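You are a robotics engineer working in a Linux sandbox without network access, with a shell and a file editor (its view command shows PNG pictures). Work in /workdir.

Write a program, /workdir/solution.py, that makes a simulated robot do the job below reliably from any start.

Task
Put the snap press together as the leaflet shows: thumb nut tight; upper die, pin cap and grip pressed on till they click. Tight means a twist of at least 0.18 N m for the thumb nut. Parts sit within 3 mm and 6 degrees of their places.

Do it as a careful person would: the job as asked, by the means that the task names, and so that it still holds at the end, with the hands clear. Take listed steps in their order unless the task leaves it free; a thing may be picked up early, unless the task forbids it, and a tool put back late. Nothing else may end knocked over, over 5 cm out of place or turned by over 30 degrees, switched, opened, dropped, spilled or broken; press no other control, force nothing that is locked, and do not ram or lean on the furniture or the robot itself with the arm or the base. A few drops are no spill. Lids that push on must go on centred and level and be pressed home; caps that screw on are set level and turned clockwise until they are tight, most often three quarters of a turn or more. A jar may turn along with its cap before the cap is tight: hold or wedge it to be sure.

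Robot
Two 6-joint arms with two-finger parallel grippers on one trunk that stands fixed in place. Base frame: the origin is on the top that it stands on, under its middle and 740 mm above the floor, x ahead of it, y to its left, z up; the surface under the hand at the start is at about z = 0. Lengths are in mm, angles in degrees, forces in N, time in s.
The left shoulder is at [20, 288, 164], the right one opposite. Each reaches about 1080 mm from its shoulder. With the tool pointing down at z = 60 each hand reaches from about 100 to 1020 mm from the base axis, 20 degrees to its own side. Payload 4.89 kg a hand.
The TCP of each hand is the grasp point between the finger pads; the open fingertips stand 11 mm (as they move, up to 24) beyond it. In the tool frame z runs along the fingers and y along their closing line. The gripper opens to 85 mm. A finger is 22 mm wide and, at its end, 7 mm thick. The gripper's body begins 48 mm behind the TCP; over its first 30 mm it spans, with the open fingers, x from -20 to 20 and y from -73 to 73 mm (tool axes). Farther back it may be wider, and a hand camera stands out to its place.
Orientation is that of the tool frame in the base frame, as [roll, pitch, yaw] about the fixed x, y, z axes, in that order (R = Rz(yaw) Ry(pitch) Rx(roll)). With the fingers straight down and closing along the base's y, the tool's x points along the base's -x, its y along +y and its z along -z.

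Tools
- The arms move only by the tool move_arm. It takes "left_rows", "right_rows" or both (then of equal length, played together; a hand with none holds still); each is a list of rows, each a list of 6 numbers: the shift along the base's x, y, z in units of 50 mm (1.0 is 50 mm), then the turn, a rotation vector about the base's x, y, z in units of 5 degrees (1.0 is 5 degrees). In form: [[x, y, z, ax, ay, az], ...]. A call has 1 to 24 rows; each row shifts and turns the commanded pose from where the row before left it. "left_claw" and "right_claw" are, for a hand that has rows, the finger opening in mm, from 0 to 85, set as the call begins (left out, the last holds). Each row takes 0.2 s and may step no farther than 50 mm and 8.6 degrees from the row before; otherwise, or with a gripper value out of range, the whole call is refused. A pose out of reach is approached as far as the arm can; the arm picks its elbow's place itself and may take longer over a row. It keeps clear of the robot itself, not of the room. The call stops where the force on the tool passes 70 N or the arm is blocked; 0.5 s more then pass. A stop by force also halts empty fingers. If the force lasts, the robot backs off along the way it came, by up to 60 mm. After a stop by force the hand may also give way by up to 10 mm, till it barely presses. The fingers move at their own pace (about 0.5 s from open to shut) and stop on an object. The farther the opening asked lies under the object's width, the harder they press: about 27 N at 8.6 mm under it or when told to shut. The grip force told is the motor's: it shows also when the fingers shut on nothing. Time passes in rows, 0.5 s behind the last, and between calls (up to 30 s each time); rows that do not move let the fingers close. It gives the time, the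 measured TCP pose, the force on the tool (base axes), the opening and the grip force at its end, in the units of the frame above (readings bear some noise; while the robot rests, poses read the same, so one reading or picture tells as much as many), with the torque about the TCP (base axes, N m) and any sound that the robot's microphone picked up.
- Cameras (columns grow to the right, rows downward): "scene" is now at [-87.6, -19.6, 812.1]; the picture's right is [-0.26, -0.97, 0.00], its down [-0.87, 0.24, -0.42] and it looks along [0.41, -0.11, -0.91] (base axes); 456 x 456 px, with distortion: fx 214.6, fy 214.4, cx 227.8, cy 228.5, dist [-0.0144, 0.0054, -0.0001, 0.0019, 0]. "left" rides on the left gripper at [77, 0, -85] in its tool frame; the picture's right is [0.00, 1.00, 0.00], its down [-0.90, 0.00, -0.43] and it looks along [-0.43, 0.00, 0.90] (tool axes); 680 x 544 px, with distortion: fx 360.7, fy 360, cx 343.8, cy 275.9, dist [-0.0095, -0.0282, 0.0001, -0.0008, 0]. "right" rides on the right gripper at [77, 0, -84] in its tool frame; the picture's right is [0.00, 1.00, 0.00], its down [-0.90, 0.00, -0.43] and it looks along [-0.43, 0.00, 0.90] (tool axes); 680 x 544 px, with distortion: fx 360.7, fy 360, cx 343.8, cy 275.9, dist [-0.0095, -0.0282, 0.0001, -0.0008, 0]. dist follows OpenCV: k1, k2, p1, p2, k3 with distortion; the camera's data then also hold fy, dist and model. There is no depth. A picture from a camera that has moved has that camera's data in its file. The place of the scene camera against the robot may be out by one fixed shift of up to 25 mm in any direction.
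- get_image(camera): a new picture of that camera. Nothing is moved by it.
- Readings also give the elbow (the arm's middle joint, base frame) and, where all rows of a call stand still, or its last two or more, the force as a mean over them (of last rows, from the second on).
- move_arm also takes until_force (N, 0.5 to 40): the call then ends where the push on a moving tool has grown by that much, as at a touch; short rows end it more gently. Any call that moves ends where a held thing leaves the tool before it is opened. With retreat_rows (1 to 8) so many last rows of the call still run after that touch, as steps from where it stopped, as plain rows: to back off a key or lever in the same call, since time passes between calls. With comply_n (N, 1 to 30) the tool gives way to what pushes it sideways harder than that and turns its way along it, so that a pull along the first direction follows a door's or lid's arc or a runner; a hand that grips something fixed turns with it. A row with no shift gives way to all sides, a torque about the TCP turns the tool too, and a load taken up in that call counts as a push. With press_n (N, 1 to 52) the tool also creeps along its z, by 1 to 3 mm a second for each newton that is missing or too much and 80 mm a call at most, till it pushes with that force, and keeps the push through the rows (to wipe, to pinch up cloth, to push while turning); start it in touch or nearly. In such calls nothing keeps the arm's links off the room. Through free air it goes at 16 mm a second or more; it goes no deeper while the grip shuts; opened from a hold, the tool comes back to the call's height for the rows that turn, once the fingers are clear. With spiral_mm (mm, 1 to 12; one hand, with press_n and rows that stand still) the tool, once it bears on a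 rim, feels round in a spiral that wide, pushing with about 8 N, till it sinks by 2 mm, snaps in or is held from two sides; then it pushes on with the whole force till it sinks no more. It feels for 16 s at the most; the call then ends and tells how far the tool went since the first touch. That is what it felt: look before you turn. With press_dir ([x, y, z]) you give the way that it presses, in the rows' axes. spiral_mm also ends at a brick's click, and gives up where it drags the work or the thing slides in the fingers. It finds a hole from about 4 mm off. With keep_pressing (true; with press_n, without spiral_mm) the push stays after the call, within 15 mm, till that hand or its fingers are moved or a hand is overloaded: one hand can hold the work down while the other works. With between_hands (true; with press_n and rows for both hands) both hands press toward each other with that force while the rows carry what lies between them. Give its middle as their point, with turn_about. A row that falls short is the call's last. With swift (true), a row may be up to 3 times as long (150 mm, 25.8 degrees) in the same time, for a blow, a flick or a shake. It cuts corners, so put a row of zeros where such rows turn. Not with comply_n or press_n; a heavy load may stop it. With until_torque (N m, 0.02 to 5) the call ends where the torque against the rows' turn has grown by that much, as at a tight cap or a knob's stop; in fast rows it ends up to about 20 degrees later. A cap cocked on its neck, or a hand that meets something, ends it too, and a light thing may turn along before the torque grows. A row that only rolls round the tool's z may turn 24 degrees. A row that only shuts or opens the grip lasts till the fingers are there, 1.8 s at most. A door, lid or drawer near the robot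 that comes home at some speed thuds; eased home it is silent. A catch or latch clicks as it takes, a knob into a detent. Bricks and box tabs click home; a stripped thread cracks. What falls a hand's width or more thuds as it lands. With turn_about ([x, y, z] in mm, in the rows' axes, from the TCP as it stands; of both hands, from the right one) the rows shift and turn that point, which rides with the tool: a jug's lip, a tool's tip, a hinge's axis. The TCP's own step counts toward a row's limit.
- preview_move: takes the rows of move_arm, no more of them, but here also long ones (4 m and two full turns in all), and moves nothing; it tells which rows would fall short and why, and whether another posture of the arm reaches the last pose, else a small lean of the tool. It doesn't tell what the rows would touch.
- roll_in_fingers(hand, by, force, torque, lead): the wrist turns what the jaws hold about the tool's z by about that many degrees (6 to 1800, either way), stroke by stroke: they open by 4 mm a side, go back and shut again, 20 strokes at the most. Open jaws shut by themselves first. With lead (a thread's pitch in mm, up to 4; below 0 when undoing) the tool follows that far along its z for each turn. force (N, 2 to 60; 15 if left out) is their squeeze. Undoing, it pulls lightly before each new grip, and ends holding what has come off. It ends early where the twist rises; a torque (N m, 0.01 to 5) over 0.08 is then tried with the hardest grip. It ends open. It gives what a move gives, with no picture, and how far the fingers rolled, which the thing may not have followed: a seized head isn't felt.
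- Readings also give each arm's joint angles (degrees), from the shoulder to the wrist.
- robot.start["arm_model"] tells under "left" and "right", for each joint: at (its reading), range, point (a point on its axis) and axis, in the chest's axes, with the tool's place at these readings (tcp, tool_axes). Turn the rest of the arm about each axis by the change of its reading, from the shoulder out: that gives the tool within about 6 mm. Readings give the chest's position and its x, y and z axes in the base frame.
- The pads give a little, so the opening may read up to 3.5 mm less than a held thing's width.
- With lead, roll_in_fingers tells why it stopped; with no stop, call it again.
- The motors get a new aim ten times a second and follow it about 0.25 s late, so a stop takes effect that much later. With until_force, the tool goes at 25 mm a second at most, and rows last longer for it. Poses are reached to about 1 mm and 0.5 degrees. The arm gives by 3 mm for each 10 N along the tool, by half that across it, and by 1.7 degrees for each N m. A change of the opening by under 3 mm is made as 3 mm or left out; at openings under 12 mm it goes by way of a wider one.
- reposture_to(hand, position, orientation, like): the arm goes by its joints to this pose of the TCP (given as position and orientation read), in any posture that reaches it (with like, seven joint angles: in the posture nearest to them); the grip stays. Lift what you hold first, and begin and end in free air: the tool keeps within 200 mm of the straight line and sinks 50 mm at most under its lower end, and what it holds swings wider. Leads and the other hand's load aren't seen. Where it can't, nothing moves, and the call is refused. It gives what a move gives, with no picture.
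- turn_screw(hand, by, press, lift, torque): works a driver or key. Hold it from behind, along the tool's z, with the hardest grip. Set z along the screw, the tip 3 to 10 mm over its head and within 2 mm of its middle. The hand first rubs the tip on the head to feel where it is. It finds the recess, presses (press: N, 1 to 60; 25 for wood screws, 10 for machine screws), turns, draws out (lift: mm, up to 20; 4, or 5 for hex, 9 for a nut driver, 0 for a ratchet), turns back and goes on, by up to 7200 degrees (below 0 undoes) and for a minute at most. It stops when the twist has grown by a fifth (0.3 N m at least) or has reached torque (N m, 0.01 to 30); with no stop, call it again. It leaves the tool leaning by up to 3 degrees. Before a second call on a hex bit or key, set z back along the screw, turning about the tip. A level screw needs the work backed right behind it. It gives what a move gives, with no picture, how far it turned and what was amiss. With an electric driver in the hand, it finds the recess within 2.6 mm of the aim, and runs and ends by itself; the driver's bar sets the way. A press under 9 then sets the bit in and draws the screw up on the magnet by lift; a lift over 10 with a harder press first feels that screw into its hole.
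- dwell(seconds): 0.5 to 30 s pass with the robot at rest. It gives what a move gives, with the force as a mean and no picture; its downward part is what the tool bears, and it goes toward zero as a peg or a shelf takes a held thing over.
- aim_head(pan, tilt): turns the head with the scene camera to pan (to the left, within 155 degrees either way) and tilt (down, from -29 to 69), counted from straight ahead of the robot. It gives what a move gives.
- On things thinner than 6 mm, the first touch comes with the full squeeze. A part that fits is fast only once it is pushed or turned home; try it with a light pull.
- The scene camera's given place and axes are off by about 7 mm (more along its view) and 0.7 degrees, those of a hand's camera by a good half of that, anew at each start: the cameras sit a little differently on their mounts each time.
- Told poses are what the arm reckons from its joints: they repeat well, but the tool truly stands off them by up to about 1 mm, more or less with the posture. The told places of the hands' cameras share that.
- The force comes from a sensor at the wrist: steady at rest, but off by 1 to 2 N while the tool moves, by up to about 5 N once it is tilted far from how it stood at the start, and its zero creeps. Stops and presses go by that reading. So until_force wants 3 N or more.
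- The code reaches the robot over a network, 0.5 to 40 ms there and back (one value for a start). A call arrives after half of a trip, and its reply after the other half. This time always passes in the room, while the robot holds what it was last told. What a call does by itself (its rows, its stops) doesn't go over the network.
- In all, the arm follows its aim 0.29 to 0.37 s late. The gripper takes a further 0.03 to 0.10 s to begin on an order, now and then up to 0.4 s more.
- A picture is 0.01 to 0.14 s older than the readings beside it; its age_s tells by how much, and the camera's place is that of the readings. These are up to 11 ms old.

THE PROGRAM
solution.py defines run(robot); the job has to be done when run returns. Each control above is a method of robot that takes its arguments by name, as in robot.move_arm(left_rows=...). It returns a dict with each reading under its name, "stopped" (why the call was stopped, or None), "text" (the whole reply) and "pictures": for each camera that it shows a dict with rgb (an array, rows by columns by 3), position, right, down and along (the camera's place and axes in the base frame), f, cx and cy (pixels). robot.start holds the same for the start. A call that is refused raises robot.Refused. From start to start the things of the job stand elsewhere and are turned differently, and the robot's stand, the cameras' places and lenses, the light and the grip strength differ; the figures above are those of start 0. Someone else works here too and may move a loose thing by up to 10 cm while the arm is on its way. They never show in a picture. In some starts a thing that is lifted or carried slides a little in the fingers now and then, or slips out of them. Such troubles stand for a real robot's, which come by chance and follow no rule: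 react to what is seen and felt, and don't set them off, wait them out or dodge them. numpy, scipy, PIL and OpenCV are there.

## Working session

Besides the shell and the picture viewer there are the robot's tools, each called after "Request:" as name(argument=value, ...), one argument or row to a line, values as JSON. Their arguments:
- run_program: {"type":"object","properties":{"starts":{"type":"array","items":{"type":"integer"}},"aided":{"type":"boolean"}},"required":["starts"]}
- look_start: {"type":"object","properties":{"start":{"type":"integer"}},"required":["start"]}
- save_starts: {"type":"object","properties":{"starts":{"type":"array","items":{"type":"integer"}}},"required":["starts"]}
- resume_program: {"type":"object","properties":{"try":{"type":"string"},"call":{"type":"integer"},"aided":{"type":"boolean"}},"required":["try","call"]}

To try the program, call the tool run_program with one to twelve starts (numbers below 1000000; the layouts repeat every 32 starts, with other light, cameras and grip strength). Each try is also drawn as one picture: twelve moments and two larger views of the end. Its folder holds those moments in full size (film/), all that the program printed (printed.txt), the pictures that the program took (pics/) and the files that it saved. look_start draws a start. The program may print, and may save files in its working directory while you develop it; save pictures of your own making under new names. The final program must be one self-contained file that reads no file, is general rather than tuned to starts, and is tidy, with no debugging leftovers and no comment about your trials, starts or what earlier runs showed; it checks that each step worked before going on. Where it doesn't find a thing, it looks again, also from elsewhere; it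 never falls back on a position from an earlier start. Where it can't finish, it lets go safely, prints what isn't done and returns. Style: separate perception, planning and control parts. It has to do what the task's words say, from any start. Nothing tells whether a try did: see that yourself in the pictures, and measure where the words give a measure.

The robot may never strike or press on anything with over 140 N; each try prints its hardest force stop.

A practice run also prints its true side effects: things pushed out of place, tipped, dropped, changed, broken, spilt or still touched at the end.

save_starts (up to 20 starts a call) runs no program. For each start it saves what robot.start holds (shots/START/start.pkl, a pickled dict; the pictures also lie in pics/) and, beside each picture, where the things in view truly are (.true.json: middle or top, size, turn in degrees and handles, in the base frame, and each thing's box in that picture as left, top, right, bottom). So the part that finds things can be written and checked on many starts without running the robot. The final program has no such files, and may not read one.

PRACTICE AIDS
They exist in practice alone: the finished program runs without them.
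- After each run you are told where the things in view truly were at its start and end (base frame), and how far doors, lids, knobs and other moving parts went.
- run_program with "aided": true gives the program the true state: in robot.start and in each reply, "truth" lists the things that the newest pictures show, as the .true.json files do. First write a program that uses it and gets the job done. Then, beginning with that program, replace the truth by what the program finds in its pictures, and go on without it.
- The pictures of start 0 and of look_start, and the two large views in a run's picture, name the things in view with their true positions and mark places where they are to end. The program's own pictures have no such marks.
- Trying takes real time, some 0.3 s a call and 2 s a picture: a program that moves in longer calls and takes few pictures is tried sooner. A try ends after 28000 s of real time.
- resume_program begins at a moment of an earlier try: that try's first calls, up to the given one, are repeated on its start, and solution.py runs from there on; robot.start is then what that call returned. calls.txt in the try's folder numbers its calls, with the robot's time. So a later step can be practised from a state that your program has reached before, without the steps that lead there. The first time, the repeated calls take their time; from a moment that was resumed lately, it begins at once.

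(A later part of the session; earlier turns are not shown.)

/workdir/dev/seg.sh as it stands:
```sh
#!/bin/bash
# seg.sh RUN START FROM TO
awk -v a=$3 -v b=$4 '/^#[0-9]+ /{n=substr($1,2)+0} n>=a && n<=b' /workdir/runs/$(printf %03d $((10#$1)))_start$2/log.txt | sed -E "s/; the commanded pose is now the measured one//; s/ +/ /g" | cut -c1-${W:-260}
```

```bash
cd /workdir; W=400 dev/seg.sh 048 219 385 412; sed -n 400,412p runs/048_start219/calls.txt | cut -c1-500
```

```text
#385 t714 picked return spring opening 21.2 cpu 1s
#385 t714 == state picked return spring
#403 t759 press [0.66, 0.61, 0.64] [328.66 -22.01 -0.13 -0. -0. 0.59] [329.0, -21.0, 98.0]
#403 t759 gauge 0.61 h111 t80 camup views 3 d[-1.28 -0.36 -0.49] r[ 0.02 -4.81 0.21] slack [0. 0. 0.] [-0.61 -0.71 0.02] [-0.32 -0.64 0.17] return spring c[327.95 -57.53 156.41] ax[-0.03 0.08 1. ] err[-0.05 -0.53 -0.59] tilt 175 | host [ 0.09 -35.58 102.08]
#405 t763 [move_arm] {'until_force': 6} l:p[335.3 -72.5 155.2] F[-4.9 -0.1 1.1] T[ 0.02 0.06 -0.57] o21.2 g38.7 stop=stopped in row 5 (left hand): ASKED 
#405 t763 slide left -0.31 F[-4.9 -0.1 1.1] off [ 0.24 -0.35 -0.31 0.06 0.24 0.14]
#407 t766 [move_arm] {'until_force': 8.0} l:p[338.3 -82.1 163.1] F[-4.8 0.5 -0.7] T[ 0.07 0.08 -0.55] o29.5 g0.1 stop= {'left hand out of reach, approached as far as the arm can': 'row 4 (row 4: the arm would meet the other arm; short by 5.0 mm and 0.0 degrees)'}
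#407 t766 TROUBLE return spring : the left arm fell short of its aim @ ['step', 'mount', 'release', 'withdraw', 'feel', 'line', 'play', 'drive'] l:[338.3 -82.1 163.1] h111 t85 camup o29.5 F[-4.8 0.5 -0.7] r:[282.3 -82.3 225.7] h30 t60 camdn o85.3 F[ 1.6 -1.1 0.9]
#407 t766 == state trouble
#409 t768 [move_arm] {'until_force': 8.0} l:p[338.5 -82.1 163. ] F[-4.7 0.8 -0.7] T[ 0.07 0.1 -0.52] o29.5 g0.0 stop= {'left hand out of reach, approached as far as the arm can': 'row 1 (row 1: the arm would meet the other arm; short by 5.0 mm and 0.0 degrees)'}
#409 t768 TROUBLE return spring : the left arm fell short of its aim @ ['step', 'recover', 'withdraw', 'feel', 'line', 'play', 'drive'] l:[338.5 -82.1 163. ] h111 t85 camup o29.5 F[-4.7 0.8 -0.7] r:[282.3 -82.3 225.7] h30 t60 camdn o85.3 F[ 1.7 -0.8 0.9]
#409 t768 == state trouble
#411 t770 [move_arm] {'until_force': 8.0} l:p[338.5 -82.1 163. ] F[-4.7 0.6 -0.6] T[ 0.06 0.07 -0.53] o29.5 g0.0 stop= {'left hand out of reach, approached as far as the arm can': 'row 1 (row 1: the arm would meet the other arm; short by 5.0 mm and 0.0 degrees)'}
#411 t770 TROUBLE return spring : the left arm fell short of its aim @ ['step', 'recover', 'withdraw', 'feel', 'line', 'play', 'drive'] l:[338.5 -82.1 163. ] h111 t85 camup o29.5 F[-4.7 0.6 -0.6] r:[282.3 -82.3 225.7] h30 t60 camdn o85.3 F[ 1.9 -0.7 0.7]
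#411 t770 == state trouble
400 754.6 s preview_move
401 757.8 s move_arm
402 758.7 s move_arm
403 758.7 s get_image
404 761.0 s move_arm
405 762.9 s move_arm
406 764.0 s move_arm
407 765.7 s move_arm
408 767.0 s move_arm
409 768.0 s move_arm
410 769.2 s move_arm
411 770.2 s move_arm
412 771.5 s move_arm
```

```bash
cd /workdir; ls runs/048_start219 runs/048_start219/film | head -70; grep -n "would meet" runs/04[5-8]*/log.txt | cut -c1-300 | head -30
```

```text
runs/048_start219:
calls.txt
film
film.png
log.txt
pics
printed.txt
shots.pkl
solution.py
state124.pkl
state262.pkl
state285.pkl
state311.pkl
state337.pkl
state360.pkl
state385.pkl
state407.pkl
state409.pkl
state411.pkl
state413.pkl
state415.pkl
state417.pkl
state419.pkl
state421.pkl
state423.pkl
state425.pkl
state427.pkl
state429.pkl
state430.pkl
state431.pkl
state54.pkl
state76.pkl
state99.pkl
tiles0.jpg
tiles1.jpg

runs/048_start219/film:
00_0s.png
01_23s.png
02_46s.png
03_121s.png
04_153s.png
05_206s.png
06_261s.png
07_328s.png
08_406s.png
09_534s.png
10_698s.png
11_793s.png
runs/047_start208/log.txt:52:#390 t646    [move_arm] {'until_force': 8.0} r:p[ 247.4 -105.7  152.2] F[ 0.  -4.8  3.5] T[-0.05 -0.02  0.08] o85.3 g0.0 stop= {'right hand out of reach, approached as far as the arm can': "row 4 (row 4: the arm would meet the robot's body; short by 5.0 mm and 0.0 degree
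runs/047_start211/log.txt:83:#399 t744    PREVIEW right hand would fall short: row 19 (row 19: the arm would meet the other arm; short by 10.0 mm and 3.0 degrees; no clear posture reaches the last pose from here; it does with the tool turned by [13.0
runs/047_start211/log.txt:84:#404 t750    PREVIEW right hand would fall short: row 14 (row 14: the arm would meet the other arm; short by 6.0 mm and 1.0 degrees; no clear posture reaches the last pose from here; it does with the tool turned by [13.0,
runs/048_start219/log.txt:83:#407 t766    [move_arm] {'until_force': 8.0} l:p[338.3 -82.1 163.1] F[-4.8  0.5 -0.7] T[ 0.07  0.08 -0.55] o29.5 g0.1 stop= {'left hand out of reach, approached as far as the arm can': 'row 4 (row 4: the arm would meet the other arm; short by 5.0 mm and 0.0 degrees)'}
runs/048_start219/log.txt:86:#409 t768    [move_arm] {'until_force': 8.0} l:p[338.5 -82.1 163. ] F[-4.7  0.8 -0.7] T[ 0.07  0.1  -0.52] o29.5 g0.0 stop= {'left hand out of reach, approached as far as the arm can': 'row 1 (row 1: the arm would meet the other arm; short by 5.0 mm and 0.0 degrees)'}
runs/048_start219/log.txt:89:#411 t770    [move_arm] {'until_force': 8.0} l:p[338.5 -82.1 163. ] F[-4.7  0.6 -0.6] T[ 0.06  0.07 -0.53] o29.5 g0.0 stop= {'left hand out of reach, approached as far as the arm can': 'row 1 (row 1: the arm would meet the other arm; short by 5.0 mm and 0.0 degrees)'}
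runs/048_start219/log.txt:92:#413 t772    [move_arm] {'until_force': 8.0} l:p[338.5 -82.1 163. ] F[-4.9  0.6 -0.7] T[ 0.07  0.08 -0.56] o29.5 g0.1 stop= {'left hand out of reach, approached as far as the arm can': 'row 1 (row 1: the arm would meet the other arm; short by 5.0 mm and 0.0 degrees)'}
runs/048_start219/log.txt:95:#415 t775    [move_arm] {'until_force': 8.0} l:p[338.5 -82.1 163. ] F[-4.9  0.7 -0.5] T[ 0.05  0.06 -0.55] o29.5 g0.1 stop= {'left hand out of reach, approached as far as the arm can': 'row 1 (row 1: the arm would meet the other arm; short by 5.0 mm and 0.0 degrees)'}
runs/048_start219/log.txt:98:#417 t777    [move_arm] {'until_force': 8.0} l:p[338.5 -82.1 163. ] F[-5.1  0.3 -0.5] T[ 0.05  0.06 -0.6 ] o29.5 g0.0 stop= {'left hand out of reach, approached as far as the arm can': 'row 1 (row 1: the arm would meet the other arm; short by 5.0 mm and 0.0 degrees)'}
runs/048_start219/log.txt:101:#419 t779    [move_arm] {'until_force': 8.0} l:p[338.5 -82.1 163. ] F[-5.   0.5 -0.5] T[ 0.05  0.06 -0.57] o29.5 g0.1 stop= {'left hand out of reach, approached as far as the arm can': 'row 1 (row 1: the arm would meet the other arm; short by 5.0 mm and 0.0 degrees)'}
runs/048_start219/log.txt:104:#421 t782    [move_arm] {'until_force': 8.0} l:p[338.5 -82.1 163. ] F[-4.9  0.6 -0.3] T[ 0.02  0.07 -0.57] o29.5 g0.0 stop= {'left hand out of reach, approached as far as the arm can': 'row 1 (row 1: the arm would meet the other arm; short by 5.0 mm and 0.0 degrees)'}
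runs/048_start219/log.txt:107:#423 t784    [move_arm] {'until_force': 8.0} l:p[338.5 -82.1 163. ] F[-4.9  0.5 -0.8] T[ 0.08  0.07 -0.56] o29.5 g0.1 stop= {'left hand out of reach, approached as far as the arm can': 'row 1 (row 1: the arm would meet the other arm; short by 5.0 mm and 0.0 degrees)'}
runs/048_start219/log.txt:110:#425 t786    [move_arm] {'until_force': 8.0} l:p[338.5 -82.1 163. ] F[-4.9  0.5 -0.4] T[ 0.03  0.07 -0.56] o29.5 g0.0 stop= {'left hand out of reach, approached as far as the arm can': 'row 1 (row 1: the arm would meet the other arm; short by 5.0 mm and 0.0 degrees)'}
runs/048_start219/log.txt:113:#427 t788    [move_arm] {'until_force': 8.0} l:p[338.5 -82.1 163. ] F[-5.   0.7 -0.6] T[ 0.05  0.07 -0.56] o29.5 g0.1 stop= {'left hand out of reach, approached as far as the arm can': 'row 1 (row 1: the arm would meet the other arm; short by 5.0 mm and 0.0 degrees)'}
runs/048_start219/log.txt:116:#429 t790    [move_arm] {'until_force': 8.0} l:p[338.5 -82.1 163. ] F[-5.2  0.4 -0.5] T[ 0.05  0.07 -0.6 ] o29.5 g0.1 stop= {'left hand out of reach, approached as far as the arm can': 'row 1 (row 1: the arm would meet the other arm; short by 5.0 mm and 0.0 degrees)'}
runs/048_start219/log.txt:119:#430 t792    [move_arm] {'until_force': 8.0} l:p[338.5 -82.1 163. ] F[-4.9  0.6 -0.6] T[ 0.06  0.08 -0.56] o29.5 g0.1 stop= {'left hand out of reach, approached as far as the arm can': 'row 1 (row 1: the arm would meet the other arm; short by 5.0 mm and 0.0 degrees)'}
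runs/048_start219/log.txt:122:#431 t792    [move_arm] {'until_force': 8.0} r:p[282.3 -82.3 225.7] F[ 1.7 -0.9  0.9] T[0.04 0.25 0.23] o85.3 g0.1 stop= {'right hand out of reach, approached as far as the arm can': 'row 1 (row 1: the arm would meet the other arm; short by 5.0 mm and 0.0 degrees)'}
```

```bash
cd /workdir; cat src/a_geometry.py | sed -n 1,380p
```

```text
"""Puts the snap press together as its leaflet shows.

Lengths are in mm, angles in degrees, forces in N.  A pose is a 4 x 4 matrix.
The file has five parts: geometry and models, perception, planning, control,
and the job itself.
"""
import collections
import copy
import functools
import itertools
import math
from dataclasses import dataclass, field, replace

import cv2
import numpy as np
from scipy.spatial.transform import Rotation


class Trouble(Exception):
    """A step went wrong in a way that another attempt may put right."""


# =============================================================================
# Geometry and models
# =============================================================================

SAME = np.eye(4)
UP = np.array([0.0, 0.0, 1.0])


def shift(x, y, z):
    pose = np.eye(4)
    pose[:3, 3] = x, y, z
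    return pose


def turn(x, y, z):
    """The pose that turns by this rotation vector."""
    pose = np.eye(4)
    pose[:3, :3] = cv2.Rodrigues(np.radians(np.array([x, y, z], float)))[0]
    return pose


def inverse(pose):
    return np.linalg.inv(pose)


def carry(pose, points):
    return np.asarray(points, float) @ pose[:3, :3].T + pose[:3, 3]


def placed(pose, balls):
    return np.hstack([carry(pose, balls[:, :3]), balls[:, 3:]])


def cross(a, b):
    return np.array([a[1] * b[2] - a[2] * b[1], a[2] * b[0] - a[0] * b[2], a[0] * b[1] - a[1] * b[0]])


def unit(vector):
    vector = np.asarray(vector, float)
    return vector / (np.linalg.norm(vector, axis=-1, keepdims=True) + 1e-12)


def rotation_vector(pose):
    return Rotation.from_matrix(pose[:3, :3]).as_rotvec(degrees=True)


def angle_between(a, b):
    return math.degrees(math.acos(np.clip(unit(a) @ unit(b), -1, 1)))


def pointing(axis):
    """The least turn that takes z to this direction."""
    hinge = cross(UP, unit(axis))
    hinge = unit(hinge) if np.linalg.norm(hinge) > 1e-9 else np.array([1.0, 0, 0])
    return turn(*hinge * angle_between(UP, axis))


def leaning(heading, tilt, roll=0):
    """A tool orientation: z points down, tilted towards the heading.

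    With no roll the camera is on the upper side of the hand.
    """
    return turn(0, 0, heading) @ turn(0, -tilt, 0) @ turn(180, 0, 0) @ turn(0, 0, roll)


def between(a, b, share):
    """The pose at this share of the straight way from a to b."""
    pose = turn(*share * rotation_vector(b @ inverse(a))) @ a
    pose[:3, 3] = a[:3, 3] + share * (b[:3, 3] - a[:3, 3])
    return pose


def spread(low, high, step):
    """Evenly spaced values from low to high, no more than a step apart."""
    return np.linspace(low, high, max(1, math.ceil(abs(high - low) / step - 1e-9)) + 1)


class Solids:
    """A set of boxes and cylinders that answers distance and sight queries.

    A row holds a frame (9 + 3 numbers), half sizes (3), whether it is round,
    and a margin that is added to distances from it.
    """

    def __init__(self, rows=()):
        self.rows = np.array(rows, float).reshape(-1, 17)
        self.axes = self.rows[:, :9].reshape(-1, 3, 3)
        self.centres = self.rows[:, 9:12]
        self.halves = self.rows[:, 12:15]
        self.round = self.rows[:, 15] > 0
        self.margins = self.rows[:, 16]

    @classmethod
    def one(cls, frame, halves, is_round):
        return cls([[*frame[:3, :3].ravel(), *frame[:3, 3], *halves, is_round, 0]])

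    @classmethod
    def union(cls, sets):
        return cls(np.vstack([np.zeros((0, 17))] + [s.rows for s in sets]))

    def __add__(self, other):
        return Solids.union([self, other])

    def moved(self, pose, margin=0.0):
        rows = self.rows.copy()
        rows[:, :9] = (pose[:3, :3] @ self.axes).reshape(-1, 9)
        rows[:, 9:12] = carry(pose, self.centres)
        rows[:, 16] += margin
        return Solids(rows)

    def grown(self, by):
        rows = self.rows.copy()
        rows[:, 12:15] += by
        return Solids(rows)

    def near(self, point, reach):
        return Solids(self.rows[self.distances(np.array([point]))[:, 0] < reach])

    def without(self, balls, reach):
        """The solids that don't come within reach of these balls."""
        return Solids(self.rows[self.distances(balls[:, :3]).min(1) > reach])

    def above(self, height):
        return Solids(self.rows[self.centres[:, 2] + (np.abs(self.axes[:, 2]) * self.halves).sum(1) > height])

    def in_line(self, point, eye, reach):
        """The solids that may stand between the eye and what lies within reach of a point."""
        way = point - eye
        shares = np.clip((self.centres - eye) @ way / (way @ way), 0, 1)
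        aside = np.linalg.norm(self.centres - eye - shares[:, None] * way, axis=1)
        return Solids(self.rows[aside < reach + np.linalg.norm(self.halves, axis=1)])

    def local(self, points):
        """The x, y and z of every point in every solid's frame."""
        axes = self.axes.transpose(2, 0, 1)
        return axes @ points.T - (axes * self.centres).sum(2, keepdims=True)

    def distances(self, points):
        """Signed distance of every point from every solid."""
        x, y, z = np.abs(self.local(points))
        x[self.round], y[self.round] = np.sqrt(x[self.round] ** 2 + y[self.round] ** 2), -1e6
        x, y, z = (values - half[:, None] for values, half in zip((x, y, z), self.halves.T))
        outside = np.sqrt(np.maximum(x, 0) ** 2 + np.maximum(y, 0) ** 2 + np.maximum(z, 0) ** 2)
        return outside + np.minimum(np.maximum(np.maximum(x, y), z), 0) + self.margins[:, None]

    def clearance(self, balls, cap=60.0):
        """Least gap to these balls (x, y, z, radius), told up to a cap."""
        middle = balls[:, :3].mean(0)
        reach = (np.linalg.norm(balls[:, :3] - middle, axis=1) + balls[:, 3]).max()
        close = self.near(middle, reach + cap)
        return (close.distances(balls[:, :3]) - balls[:, 3]).min(initial=cap)

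    def hide(self, points, eye):
        """Which points lie behind a solid as seen from the eye."""
        start = self.local(points)
        ray = self.local(np.array([eye])) - start
        ray[np.abs(ray) < 1e-9] = 1e-9
        halves = self.halves.T[..., None] - 0.15
        first, second = (-halves - start) / ray, (halves - start) / ray
        enter, leave = np.minimum(first, second), np.maximum(first, second)
        flat, slope = start[:2, self.round], ray[:2, self.round]
        a, b = (slope ** 2).sum(0), (slope * flat).sum(0)
        root = np.sqrt(np.maximum(b * b - a * ((flat ** 2).sum(0) - halves[0, self.round] ** 2), 0))
        enter[0, self.round], leave[0, self.round] = (-b - root) / a, (-b + root) / a
        enter, leave = enter.max(0), leave.min(0)
        return ((leave > np.maximum(enter, 0)) & (enter < 1)).any(0)


class Shape:
    """A piece of a model: its solid, its edges and balls that cover its skin."""

    solid = Solids()
    edges = np.zeros((0, 6))
    balls = np.zeros((0, 4))

    def contour(self, eye):
        """Points and tangents of the edges that depend on the viewpoint."""
        return np.zeros((0, 6))


def line_edges(a, b, step):
    a, b = np.asarray(a, float), np.asarray(b, float)
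    count = max(2, round(np.linalg.norm(b - a) / step))
    shares = (np.arange(count)[:, None] + 0.5) / count
    return np.hstack([a + (b - a) * shares, np.tile(unit(b - a), (count, 1))])


def circle_edges(centre, axis, radius, step):
    across, along = pointing(axis)[:3, :2].T
    angles = np.linspace(0, 2 * np.pi, max(10, round(2 * np.pi * radius / step)), endpoint=False)[:, None]
    return np.hstack([np.asarray(centre) + radius * (across * np.cos(angles) + along * np.sin(angles)),
                      along * np.cos(angles) - across * np.sin(angles)])


class Line(Shape):
    def __init__(self, a, b, step=3):
        self.edges = line_edges(a, b, step)


class Ring(Shape):
    def __init__(self, centre, radius, axis=UP, step=2.5):
        self.edges = circle_edges(centre, axis, radius, step)


class Box(Shape):
    """A box; step is the spacing of its edge samples (None: no edges to be seen).

    joined names the faces, such as '-z', along which it merges with a neighbour.
    """

    def __init__(self, xs, ys, zs, step=None, joined=(), frame=SAME, grid=8):
        self.spans = np.sort(np.array([xs, ys, zs], float))
        self.frame, self.grid = frame, grid
        self.solid = Solids.one(frame @ shift(*self.spans.mean(1)), np.ptp(self.spans, axis=1) / 2, False)
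        lines = []
        for along, sides in itertools.product(range(3), itertools.product((0, 1), repeat=2)):
            across = [axis for axis in range(3) if axis != along]
            if step and not any("-+"[side] + "xyz"[axis] in joined for axis, side in zip(across, sides)):
                ends = np.empty((2, 3))
                ends[:, along] = self.spans[along]
                ends[:, across] = self.spans[across, sides]
                lines.append(line_edges(*carry(frame, ends), step))
        self.edges = np.vstack([Shape.edges] + lines)

    def balls(self):
        points = np.array(list(itertools.product(*(spread(*span, self.grid) for span in self.spans))))
        on_skin = (np.isclose(points, self.spans[:, 0]) | np.isclose(points, self.spans[:, 1])).any(1)
        return np.pad(carry(self.frame, points[on_skin]), ((0, 0), (0, 1)))

    @property
    def corners(self):
        return carry(self.frame, list(itertools.product(*self.spans)))


class Rod(Shape):
    """A cylinder, or a cone if two radii are given; rims tells which ends show an edge."""

    def __init__(self, a, b, radius, step=None, rims="ab"):
        self.a, self.b = np.asarray(a, float), np.asarray(b, float)
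        self.radii = np.broadcast_to(np.asarray(radius, float), 2)
        self.step, self.axis, self.length = step, unit(self.b - self.a), np.linalg.norm(self.b - self.a)
        self.solid = Solids.one(shift(*(self.a + self.b) / 2) @ pointing(self.axis),
                                (self.radii.min(), self.radii.min(), self.length / 2), True)
        if step:
            self.edges = np.vstack([Shape.edges] + [
                circle_edges(end, self.axis, r, step)
                for key, end, r in zip("ab", (self.a, self.b), self.radii) if key in rims])

    def hoops(self, shares, step):
        return np.vstack([circle_edges(self.a + share * (self.b - self.a), self.axis,
                                       np.interp(share, (0, 1), self.radii), step)[:, :3] for share in shares])

    def balls(self):
        return np.pad(self.hoops(spread(0, 1, 12 / self.length), 8), ((0, 0), (0, 1)))

    def corners(self):
        return self.hoops((0, 1), 4)

    def contour(self, eye):
        height = (eye - self.a) @ self.axis
        outward = eye - self.a - height * self.axis
        radius = self.radii[0] + (self.radii[1] - self.radii[0]) * height / self.length
        cosine = radius / (np.linalg.norm(outward) + 1e-9)
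        if not self.step or abs(cosine) >= 1:
            return super().contour(eye)
        outward = unit(outward)
        sideways = cross(self.axis, outward) * math.sqrt(1 - cosine ** 2)
        return np.vstack([line_edges(self.a + side * self.radii[0], self.b + side * self.radii[1], self.step)
                          for side in (outward * cosine + sideways, outward * cosine - sideways)])


def rod_balls(a, b, radius):
    shares = spread(0, 1, radius / np.linalg.norm(b - a))[:, None]
    return np.hstack([a + (b - a) * shares, np.full_like(shares, radius)])


class Link(Rod):
    """A rod with round ends, as the links of the robot have."""

    def balls(self):
        return rod_balls(self.a, self.b, self.radii[0])


class Model:
    """The shape of one rigid thing in its own frame.

    The shapes are of the colour named, the trim is of any other, and mirrors
    may or may not show it.  twins are the turns about its centre after which
    its silhouette is much the same.
    """

    def __init__(self, *shapes, colour="grey", trim=(), mirrors=(), twins=()):
        self.coloured, self.shapes, self.colour = (*mirrors, *shapes), (*mirrors, *shapes, *trim), colour
        self.mirrors = [shape.corners for shape in mirrors]
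        self.twins = [SAME] + [turn(*vector) for vector in twins]
        self.solids = Solids.union([shape.solid for shape in self.shapes])
        self.edges = np.vstack([shape.edges for shape in self.shapes])

    def balls(self):
        return np.vstack([shape.balls for shape in self.shapes])

    def hulls(self):
        return [shape.corners for shape in self.coloured if len(shape.solid.rows)]

    def all_hulls(self):
        return [shape.corners for shape in self.shapes if len(shape.solid.rows)]

    def hulls_like(self, colour):
        """The pieces that may be mistaken for a thing of this colour."""
        if colour in ("brass", "red") and self.colour not in (colour, "paper"):
            return []
        return self.all_hulls[len(self.hulls):] if (colour, self.colour) == ("grey", "green") else self.all_hulls

    def centre(self):
        corners = np.vstack(self.hulls[len(self.mirrors):] or [self.edges[:, :3]])
        return (corners.min(0) + corners.max(0)) / 2

    def girth(self):
        """The middle one of its three extents."""
        return np.median(np.ptp(np.vstack(self.hulls), axis=0))

    def length_axis(self):
        return np.eye(3)[np.ptp(np.vstack(self.hulls), axis=0).argmax()]

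    def is_round(self):
        return not any(isinstance(shape, Box) for shape in self.shapes)

    def radius(self):
        return np.linalg.norm(np.vstack([self.edges[:, :3], *self.hulls]) - self.centre, axis=1).max()

    def outline(self, eye):
        """Points and tangents of the edges that the thing itself does not hide."""
        edges = np.vstack([self.edges] + [shape.contour(eye) for shape in self.shapes])
        return edges[~self.solids.hide(edges[:, :3], eye)]


def upright(x, y, zs, radius, step=None, rims="ab"):
    return Rod((x, y, zs[0]), (x, y, zs[1]), radius, step, rims)


def section(zs, radius, rims="ab", step=2.0):
    """A stretch of a turned part, whose axis is z."""
    return upright(0, 0, zs, radius, step, rims)
```

```bash
cd /workdir; cat src/b_models.py | sed -n 1,280p
```

```text
# --- The press.  Its frame lies under the middle of its board: the threaded stud
# --- stands at -x, and the head reaches out to -y.

DIE_Y, POST_Y, STUD_X, DOWEL_X = -35.0, 5.0, -70.0, 60.0
PLATE_TOP, ANVIL_TOP, HEAD_TOP = 29.3, 43.0, 130.0
PIVOT = (0.0, 30.0, 180.6)
FORK_HALF = 15.4
BOARD_TOP = 8.0

PRESS = Model(
    Box((-35, 35), (-64, 86), (17.5, PLATE_TOP)),
    upright(0, DIE_Y, (100, HEAD_TOP), 18.95, 3), Ring((0, DIE_Y, HEAD_TOP), 11.8),
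    Box((-13.6, 13.6), (-21, 13), (100, HEAD_TOP), 4, joined=("-y", "+y")),
    Box((-15, 15), (13, 50), (100, HEAD_TOP)),
    Box((-15, 15), (30, 68), (PLATE_TOP, HEAD_TOP)),
    Box((-15, 15), (68, 80), (PLATE_TOP, 95)),
    Box((-7.8, 7.8), (16, 42), (HEAD_TOP, 170)),
    *(Box((side * 7.8, side * FORK_HALF), (13.2, 46.8), (HEAD_TOP, 195.8), 3, joined=("-z",)) for side in (-1, 1)),
    *(Ring((side * FORK_HALF, *PIVOT[1:]), 4.55, (1, 0, 0)) for side in (-1, 1)),
    colour="green", twins=[(0, 0, 180)],
    trim=(upright(0, DIE_Y, (PLATE_TOP, ANVIL_TOP), 14.2, 3), Ring((0, DIE_Y, ANVIL_TOP), 5.4),
          *(upright(x, POST_Y, (17.5, PLATE_TOP), 11.3, 3) for x in (STUD_X, DOWEL_X)),
          upright(STUD_X, POST_Y, (PLATE_TOP, 48), 3), upright(DOWEL_X, POST_Y, (PLATE_TOP, 45), 3)))

PRESS_BOARD = Model(Box((-95, 95), (-110, 110), (0, 17.5)), colour="brown")

SMALL_BOARD = Model(
    Box((-95, 95), (-85, 85), (0, 7.8), 8),
    Box((40, 80), (-75, 75), (7.8, 29.7), 8),
    *(upright(0, y, (7.8, 17.5), 6.7, 4) for y in (-45, 45)),
    colour="brown", twins=[(0, 0, 90), (0, 0, 180), (0, 0, 270)])

LEVER_BOARD = Model(
    Box((-109.7, 109.7), (-109.7, 109.7), (0, 7.8), 8),
    Box((-95, -65), (55, 85), (7.8, 29.7), 6),
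    upright(-80, -70, (7.8, 29.5), 4.3, 4),
    *(Box((-25, 25), (y - 3.9, y + 3.9), (7.8, 17.7), 6) for y in (-45, 45)),
    *(Box((50, 100), (y - 4.8, y + 4.8), (7.8, 17.7), 6) for y in (-5, 85)),
    *(Box((x - 3, x + 3), (y - 4.8, y + 4.8), (17.7, 24)) for x in (64.5, 85.5) for y in (-5, 85)),
    colour="brown", twins=[(0, 0, 90), (0, 0, 180), (0, 0, 270)])

LEAFLET = Model(
    Box((0, 4), (-210, 210), (0, 297), 12, frame=shift(-96.5, 0, 0) @ turn(0, 27, 0)), colour="paper",
    trim=(Box((38, 96.5), (-210, 210), (0, 265)), Box((-25, 38), (-210, 210), (0, 135))))

# --- The parts.  Each goes to its seat along its own -z.  A turned part has its
# --- origin in the middle of the end that goes first.

HALF_TURNS = (0, 0, 180), (0, 180, 0), (180, 0, 0)
TANG = shift(0, -105, 0) @ turn(65, 0, 0)

MODELS = {
    "edge guide": Model(
        Box((-87, 76.8), (-14.85, 14.85), (0, 4.85), 4),
        *(Ring((x, 0, z), 3.8, step=1.2) for x in (STUD_X, DOWEL_X) for z in (0, 4.85)), twins=HALF_TURNS,
        mirrors=(Box((-39.7, 39.7), (-14.85, -11.3), (4.85, 20.75), 4, joined=("-z",)),)),
    "thumb nut": Model(section((0, 4), 7.85, "a"), section((4, 15), 14.1), Ring((0, 0, 15), 3.1),
                       Ring((0, 0, 0), 3.1), twins=[(180, 0, 0)]),
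    "lower die": Model(section((0, 11), 3.8, ""), section((11, 22), 9.5, "a"), section((22, 22.9), (9.5, 8.7), "b"),
                       colour="brass"),
    "guide bushing": Model(section((0, 2), (8.35, 10), "a"), section((2, 28), 10, "b"), section((28, 37), 15.35),
                           Ring((0, 0, 37), 12.6), Ring((0, 0, 0), 7.4), colour="brass"),
    "return spring": Model(section((0.8, 25.4), 10.2), colour="wire"),
    "ram": Model(section((0, 6), 3, ""), section((6, 79.8), 6.9, "a", 3), section((79.8, 88.4), 12.35),
                 upright(0, 0, (88.4, 90), 8)),
    "upper die": Model(section((0, 14), 6.95), section((14, 16), (6.95, 5.4), "b"), Ring((0, 0, 0), 4.2),
                       colour="brass", twins=[(180, 0, 0)]),
    "press lever": Model(
        Box((-6.9, 6.9), (-105, 15), (-9.8, 9.8), 4),
        *(Ring((side * 6.9, 0, 0), 4.55, (1, 0, 0)) for side in (-1, 1)),
        colour="green", twins=HALF_TURNS,
        trim=(Rod(*carry(TANG, [(0, 0, 0), (0, 0, 9)]), 6.9, 3, "b"),
              Rod(*carry(TANG, [(0, 0, 9), (0, 0, 57)]), 5, 3, ""))),
    "pivot pin": Model(section((0, 2.5), (1.5, 2.6), ""), section((2.5, 8.2), 2.6, ""), section((8.2, 40), 3.9, "a"),
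                       section((40, 51), 9.45, "a"), section((51, 51.9), (9.45, 8.6), "b")),
    "pin cap": Model(section((0, 12.5), 10), section((12.5, 14), (10, 8.5), "b"), Ring((0, 0, 0), 4.2),
                     colour="red", twins=[(180, 0, 0)]),
    "lever grip": Model(section((0, 4), (11.4, 10.35), "a"), section((4, 35), (10.35, 11.35), "", 3),
                        section((35, 66), (11.35, 12.35), "", 3), section((66, 72), (12.35, 9), "b"),
                        Ring((0, 0, 0), 6.2), twins=[(180, 0, 0)]),
}


@dataclass(frozen=True, eq=False)
class Handle:
    """Where the fingers can hold a part.

    That is on a stretch (span) of the frame's z axis, closing along its y on
    that width.  slant is the best angle between the fingers and the frame's -z,
    and flaw tells how much worse the handle serves than the part's best one.
    The pads have to reach beyond the axis by depth.
    """
    span: tuple
    width: float
    slant: float
    frame: np.ndarray = field(default_factory=lambda: SAME)
    flaw: float = 0.0
    depth: float = 0.0


class Part:
    """A part of the kit: seat is its pose on its host, and lead how far before that it is still clear of it."""

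    def __init__(self, host, seat, lead, *handles):
        self.host, self.seat, self.lead, self.handles = host, seat, lead, handles


LEAN = 30


def guide_handles(yaw, length):
    """Towards one end of the edge guide: by the fence or the plate's edges.

    When it leans it can be taken cornerwise, and when it stands on its side by the plate's faces.
    """
    axis = turn(0, 0, yaw) @ turn(0, 90, 0)
    return (Handle((-5, 38), 4, 70, shift(0, -13.1, 17) @ axis),
            Handle((42, length), 29.7, 70, shift(0, 0, 3) @ axis),
            Handle((-5, 38), 4.85, 70, shift(0, 9, 2.4) @ turn(-90, 0, 0) @ axis),
            *(Handle((42, length), 28.1, 70, shift(0, 0, 2.4) @ axis @ turn(0, 0, lean), 0.5, 5.5)
              for lean in (-LEAN, LEAN)))


PARTS = {
    "edge guide": Part("press", shift(0, POST_Y, 30), 40, *guide_handles(180, 82), *guide_handles(0, 74)),
    "thumb nut": Part("press", shift(STUD_X, POST_Y, 35), 13, Handle((4, 15), 28, 20)),
    "lower die": Part("press", shift(0, DIE_Y, ANVIL_TOP - 11), 14, Handle((11, 22), 19, 60)),
    "guide bushing": Part("press", shift(0, DIE_Y, HEAD_TOP - 28), 33,
                          Handle((28, 37), 30.5, 0), Handle((3, 26), 20, 90, flaw=0.3)),
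    "return spring": Part("guide bushing", shift(0, 0, 32), 10, Handle((10, 25.4), 20.5, 0)),
    "ram": Part("guide bushing", shift(0, 0, -22), 85, Handle((80, 88), 25, 0), Handle((35, 75), 13.8, 90, flaw=0.3)),
    "upper die": Part("ram", shift(0, 0, 6) @ turn(180, 0, 0), 8.5, Handle((0, 14), 14, 130)),
    "press lever": Part("press", shift(*PIVOT), 31, Handle((35, 100), 13.8, 90, turn(90, 0, 0) @ turn(0, 0, 90)),
                        Handle((35, 103), 19.6, 90, turn(90, 0, 0), 0.3)),
    "pivot pin": Part("press", shift(*PIVOT) @ turn(0, -90, 0) @ shift(0, 0, FORK_HALF - 40), 45,
                      Handle((40, 51.5), 19, 40)),
    "pin cap": Part("pivot pin", shift(0, 0, 8.2) @ turn(180, 0, 0), 13, Handle((2, 12.5), 20, 40)),
    "lever grip": Part("press lever", TANG @ shift(0, 0, 9), 54, Handle((25, 64), 23, 60)),
}

# For each push fit, the thing and the point on it that the other hand holds against the push.
BACKS = {
    "upper die": ("ram", (0, 0, 90)),
    "pin cap": ("pivot pin", (0, 0, 52)),
    "lever grip": ("press", (0, 47, 186)),
}

THREAD_LENGTH = 5.5
KNURL = PARTS["thumb nut"].handles[0]

# Where the boards keep the parts that they have a place for.
HOMES = {
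    "lower die": ("small board", shift(60, -45, 19)),
    "ram": ("small board", shift(60, 45, 8)),
    "upper die": ("small board", shift(-60, -45, 24) @ turn(180, 0, 0)),
    "pivot pin": ("lever board", shift(-80, 70, 8.5)),
    "press lever": ("lever board", shift(75, 85, 28)),
    "lever grip": ("lever board", shift(-80, -70, 8)),
}
# These sit so snugly there that they are taken to be at home till a close look tells otherwise.
NESTED = "lower die", "ram", "upper die", "pivot pin", "press lever"

# --- The robot.  The left arm is the mirror image of the right one.

SIDES = {"left": 1, "right": -1}
MIRROR = np.diag([1.0, -1, 1, 1])
SHOULDER = np.array([60.0, -420, 164])
UPPER_ARM, FOREARM, WRIST_OFFSET, WRIST_LINK, TOOL_LENGTH = 425.0, 392.0, 134.0, 100.0, 242.0
JOINT_RANGE = np.array([[-160, 160], [-48, 108], [6, 160], [-62, 268], [14, 141], [-170, 170]], float)
CAMERA_PLACE = np.array([77.0, 0, -85])
FULL_OPENING = 85.0

ROOM = Model(
    Box((-400, 1000), (-1000, 1000), (-100, 0)),
    Box((735, 1000), (-1000, 1000), (0, 1000)),
    Box((200, 1000), (-1000, 1000), (730, 1000)),
    upright(0, 0, (0, 150), 62), Rod((0, 0, 100), (-60, 0, 900), 35),
    *(upright(SHOULDER[0], side * SHOULDER[1], (0, 235), 75) for side in (-1, 1)))

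# What stands at the two ends of the bench, in whose middle the press is.
BENCH_ENDS = Model(Box((-500, 700), (-1200, -650), (0, 1000)), Box((-130, 700), (655, 1200), (0, 1000)))


def fingertip(opening):
    """How far the fingertips stand beyond the TCP: they swing forward as they shut."""
    return math.sqrt(57.5 ** 2 - (opening / 2 - 5.7) ** 2) - 33.5


@functools.lru_cache(maxsize=None)
def hand_model(opening, with_camera=True):
    """The gripper in the tool frame, at an opening in whole mm."""
    tip, half = fingertip(opening), opening / 2
    swing = math.radians(46 * (1 - opening / FULL_OPENING) - 7)
    shapes = [Link((0, 0, -150), (0, 0, -128), 39), Rod((0, 0, -115), (0, 0, -102), 39),
              Box((-20, 20), (-38, 38), (-103, -62), grid=20),
              Box((-58, -32), (-20, 20), (-120, -82), grid=13)]
    if with_camera:
        shapes += [Box((-14, 14), (-16, 16), (-28, 0), frame=shift(74, 0, -87) @ turn(0, -25.5, 0), grid=14),
                   Link((38, 0, -122), (66, 0, -108), 10)]
    for side in (-1, 1):
        knuckle = (side * (30.6 + 31.7 * math.cos(swing)), -83.5 + 31.7 * math.sin(swing))
        heel = (side * (half + 25.5), tip - 51)
        shapes += [Box((-11, 11), (side * half, side * (half + 7.5)), (tip - 37.5, tip), grid=7.5),
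                   Box((-9, 9), (side * (half + 7.5), side * (half + 13.5)), (tip - 40, tip - 4), grid=9)]
        for x in (-1, 1):
            shapes += [Link((x * 7, *knuckle), (x * 7, *heel), 8),
                       Link((x * 12.5, side * 13.2, -77.5), (x * 8, side * (half + 7.6), tip - 44.5), 7.5)]
    return Model(*shapes)


def pad_model(opening):
    """The sharp edges of the finger pads that the hand's own camera sees."""
    tip, lines = fingertip(opening) - 0.8, []
    for side in (-1, 1):
        face, seam, back = (side * (opening / 2 + depth) for depth in (0, 1.25, 6.5))
        lines += [Line((11, seam, tip - 36), (11, seam, tip - 5), 2),
                  Line((11, back, tip - 36), (11, back, tip - 5), 2),
                  Line((11, seam, tip - 37.5), (11, back, tip - 37.5), 1),
                  Line((-11, face, tip - 36), (-11, face, tip - 5), 2),
                  Line((-7, face, tip), (7, face, tip), 2),
                  Line((10, seam, tip - 1.2), (10, back, tip - 1.2), 1)]
    return Model(*lines)


def arm_chain(side, joints):
    """The tool pose at these joint angles, and the links as (end, end, radius)."""
    pan, lift, elbow, pitch, yaw, roll = np.radians(joints)
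    ahead = np.array([math.cos(pan), math.sin(pan), 0])
    across = np.array([-ahead[1], ahead[0], 0])

    def along(angle):
        return ahead * math.sin(angle) + UP * math.cos(angle)

    bend = SHOULDER + UPPER_ARM * along(lift)
    wrist = bend + FOREARM * along(lift + elbow)
    link = along(lift + elbow - pitch + math.pi / 2)
    centre = wrist + WRIST_OFFSET * across + WRIST_LINK * link
    z = along(lift + elbow - pitch + math.pi) * math.sin(yaw) + across * math.cos(yaw)
    x = -link * math.cos(roll) - cross(z, link) * math.sin(roll)
    pose = np.eye(4)
    pose[:3] = np.column_stack([x, cross(z, x), z, centre + TOOL_LENGTH * z])
    links = [(SHOULDER + 138 * across, bend + 138 * across, 62), (bend + 138 * across, bend, 62),
             (bend + 7 * across, wrist + 7 * across + 30 * along(lift + elbow), 48),
             (wrist - 10 * across, wrist + 134 * across, 50),
             (centre - 120 * link, centre + 10 * link, 50), (centre - 20 * z, centre + 80 * z, 48)]
    if side == "left":
        flip = MIRROR[:3, :3]
        return MIRROR @ pose @ MIRROR, [(flip @ a, flip @ b, radius) for a, b, radius in links]
    return pose, links


def arm_joints(side, pose, slack=0.0):
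    """The elbow-up joint angles that reach a tool pose, or None."""
    if side == "left":
        pose = MIRROR @ pose @ MIRROR
    x, z = pose[:3, 0], pose[:3, 2]
    centre = pose[:3, 3] - TOOL_LENGTH * z - SHOULDER
    reach = math.hypot(centre[0], centre[1])
    if reach < WRIST_OFFSET + 30 - slack:
        return None
    pan = math.atan2(centre[1], centre[0]) - math.asin(WRIST_OFFSET / reach)
    ahead = np.array([math.cos(pan), math.sin(pan), 0])
    across = np.array([-ahead[1], ahead[0], 0])
    slope = math.atan2(z @ ahead, z[2]) % (2 * math.pi) - math.pi / 2
    link = ahead * math.sin(slope) + UP * math.cos(slope)
    wrist = centre - WRIST_OFFSET * across - WRIST_LINK * link
    cosine = (wrist @ wrist - UPPER_ARM ** 2 - FOREARM ** 2) / (2 * UPPER_ARM * FOREARM)
    if abs(cosine) > 1:
        return None
    elbow = math.acos(cosine)
    lift = math.atan2(wrist @ ahead, wrist[2]) - math.atan2(FOREARM * math.sin(elbow), UPPER_ARM + FOREARM * cosine)
    joints = np.degrees([pan, lift, elbow, lift + elbow + math.pi / 2 - slope,
                         math.acos(np.clip(z @ across, -1, 1)), math.atan2(-x @ cross(z, link), -x @ link)])
    within = np.all(joints >= JOINT_RANGE[:, 0] - slack) and np.all(joints <= JOINT_RANGE[:, 1] + slack)
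    return joints if within else None
```

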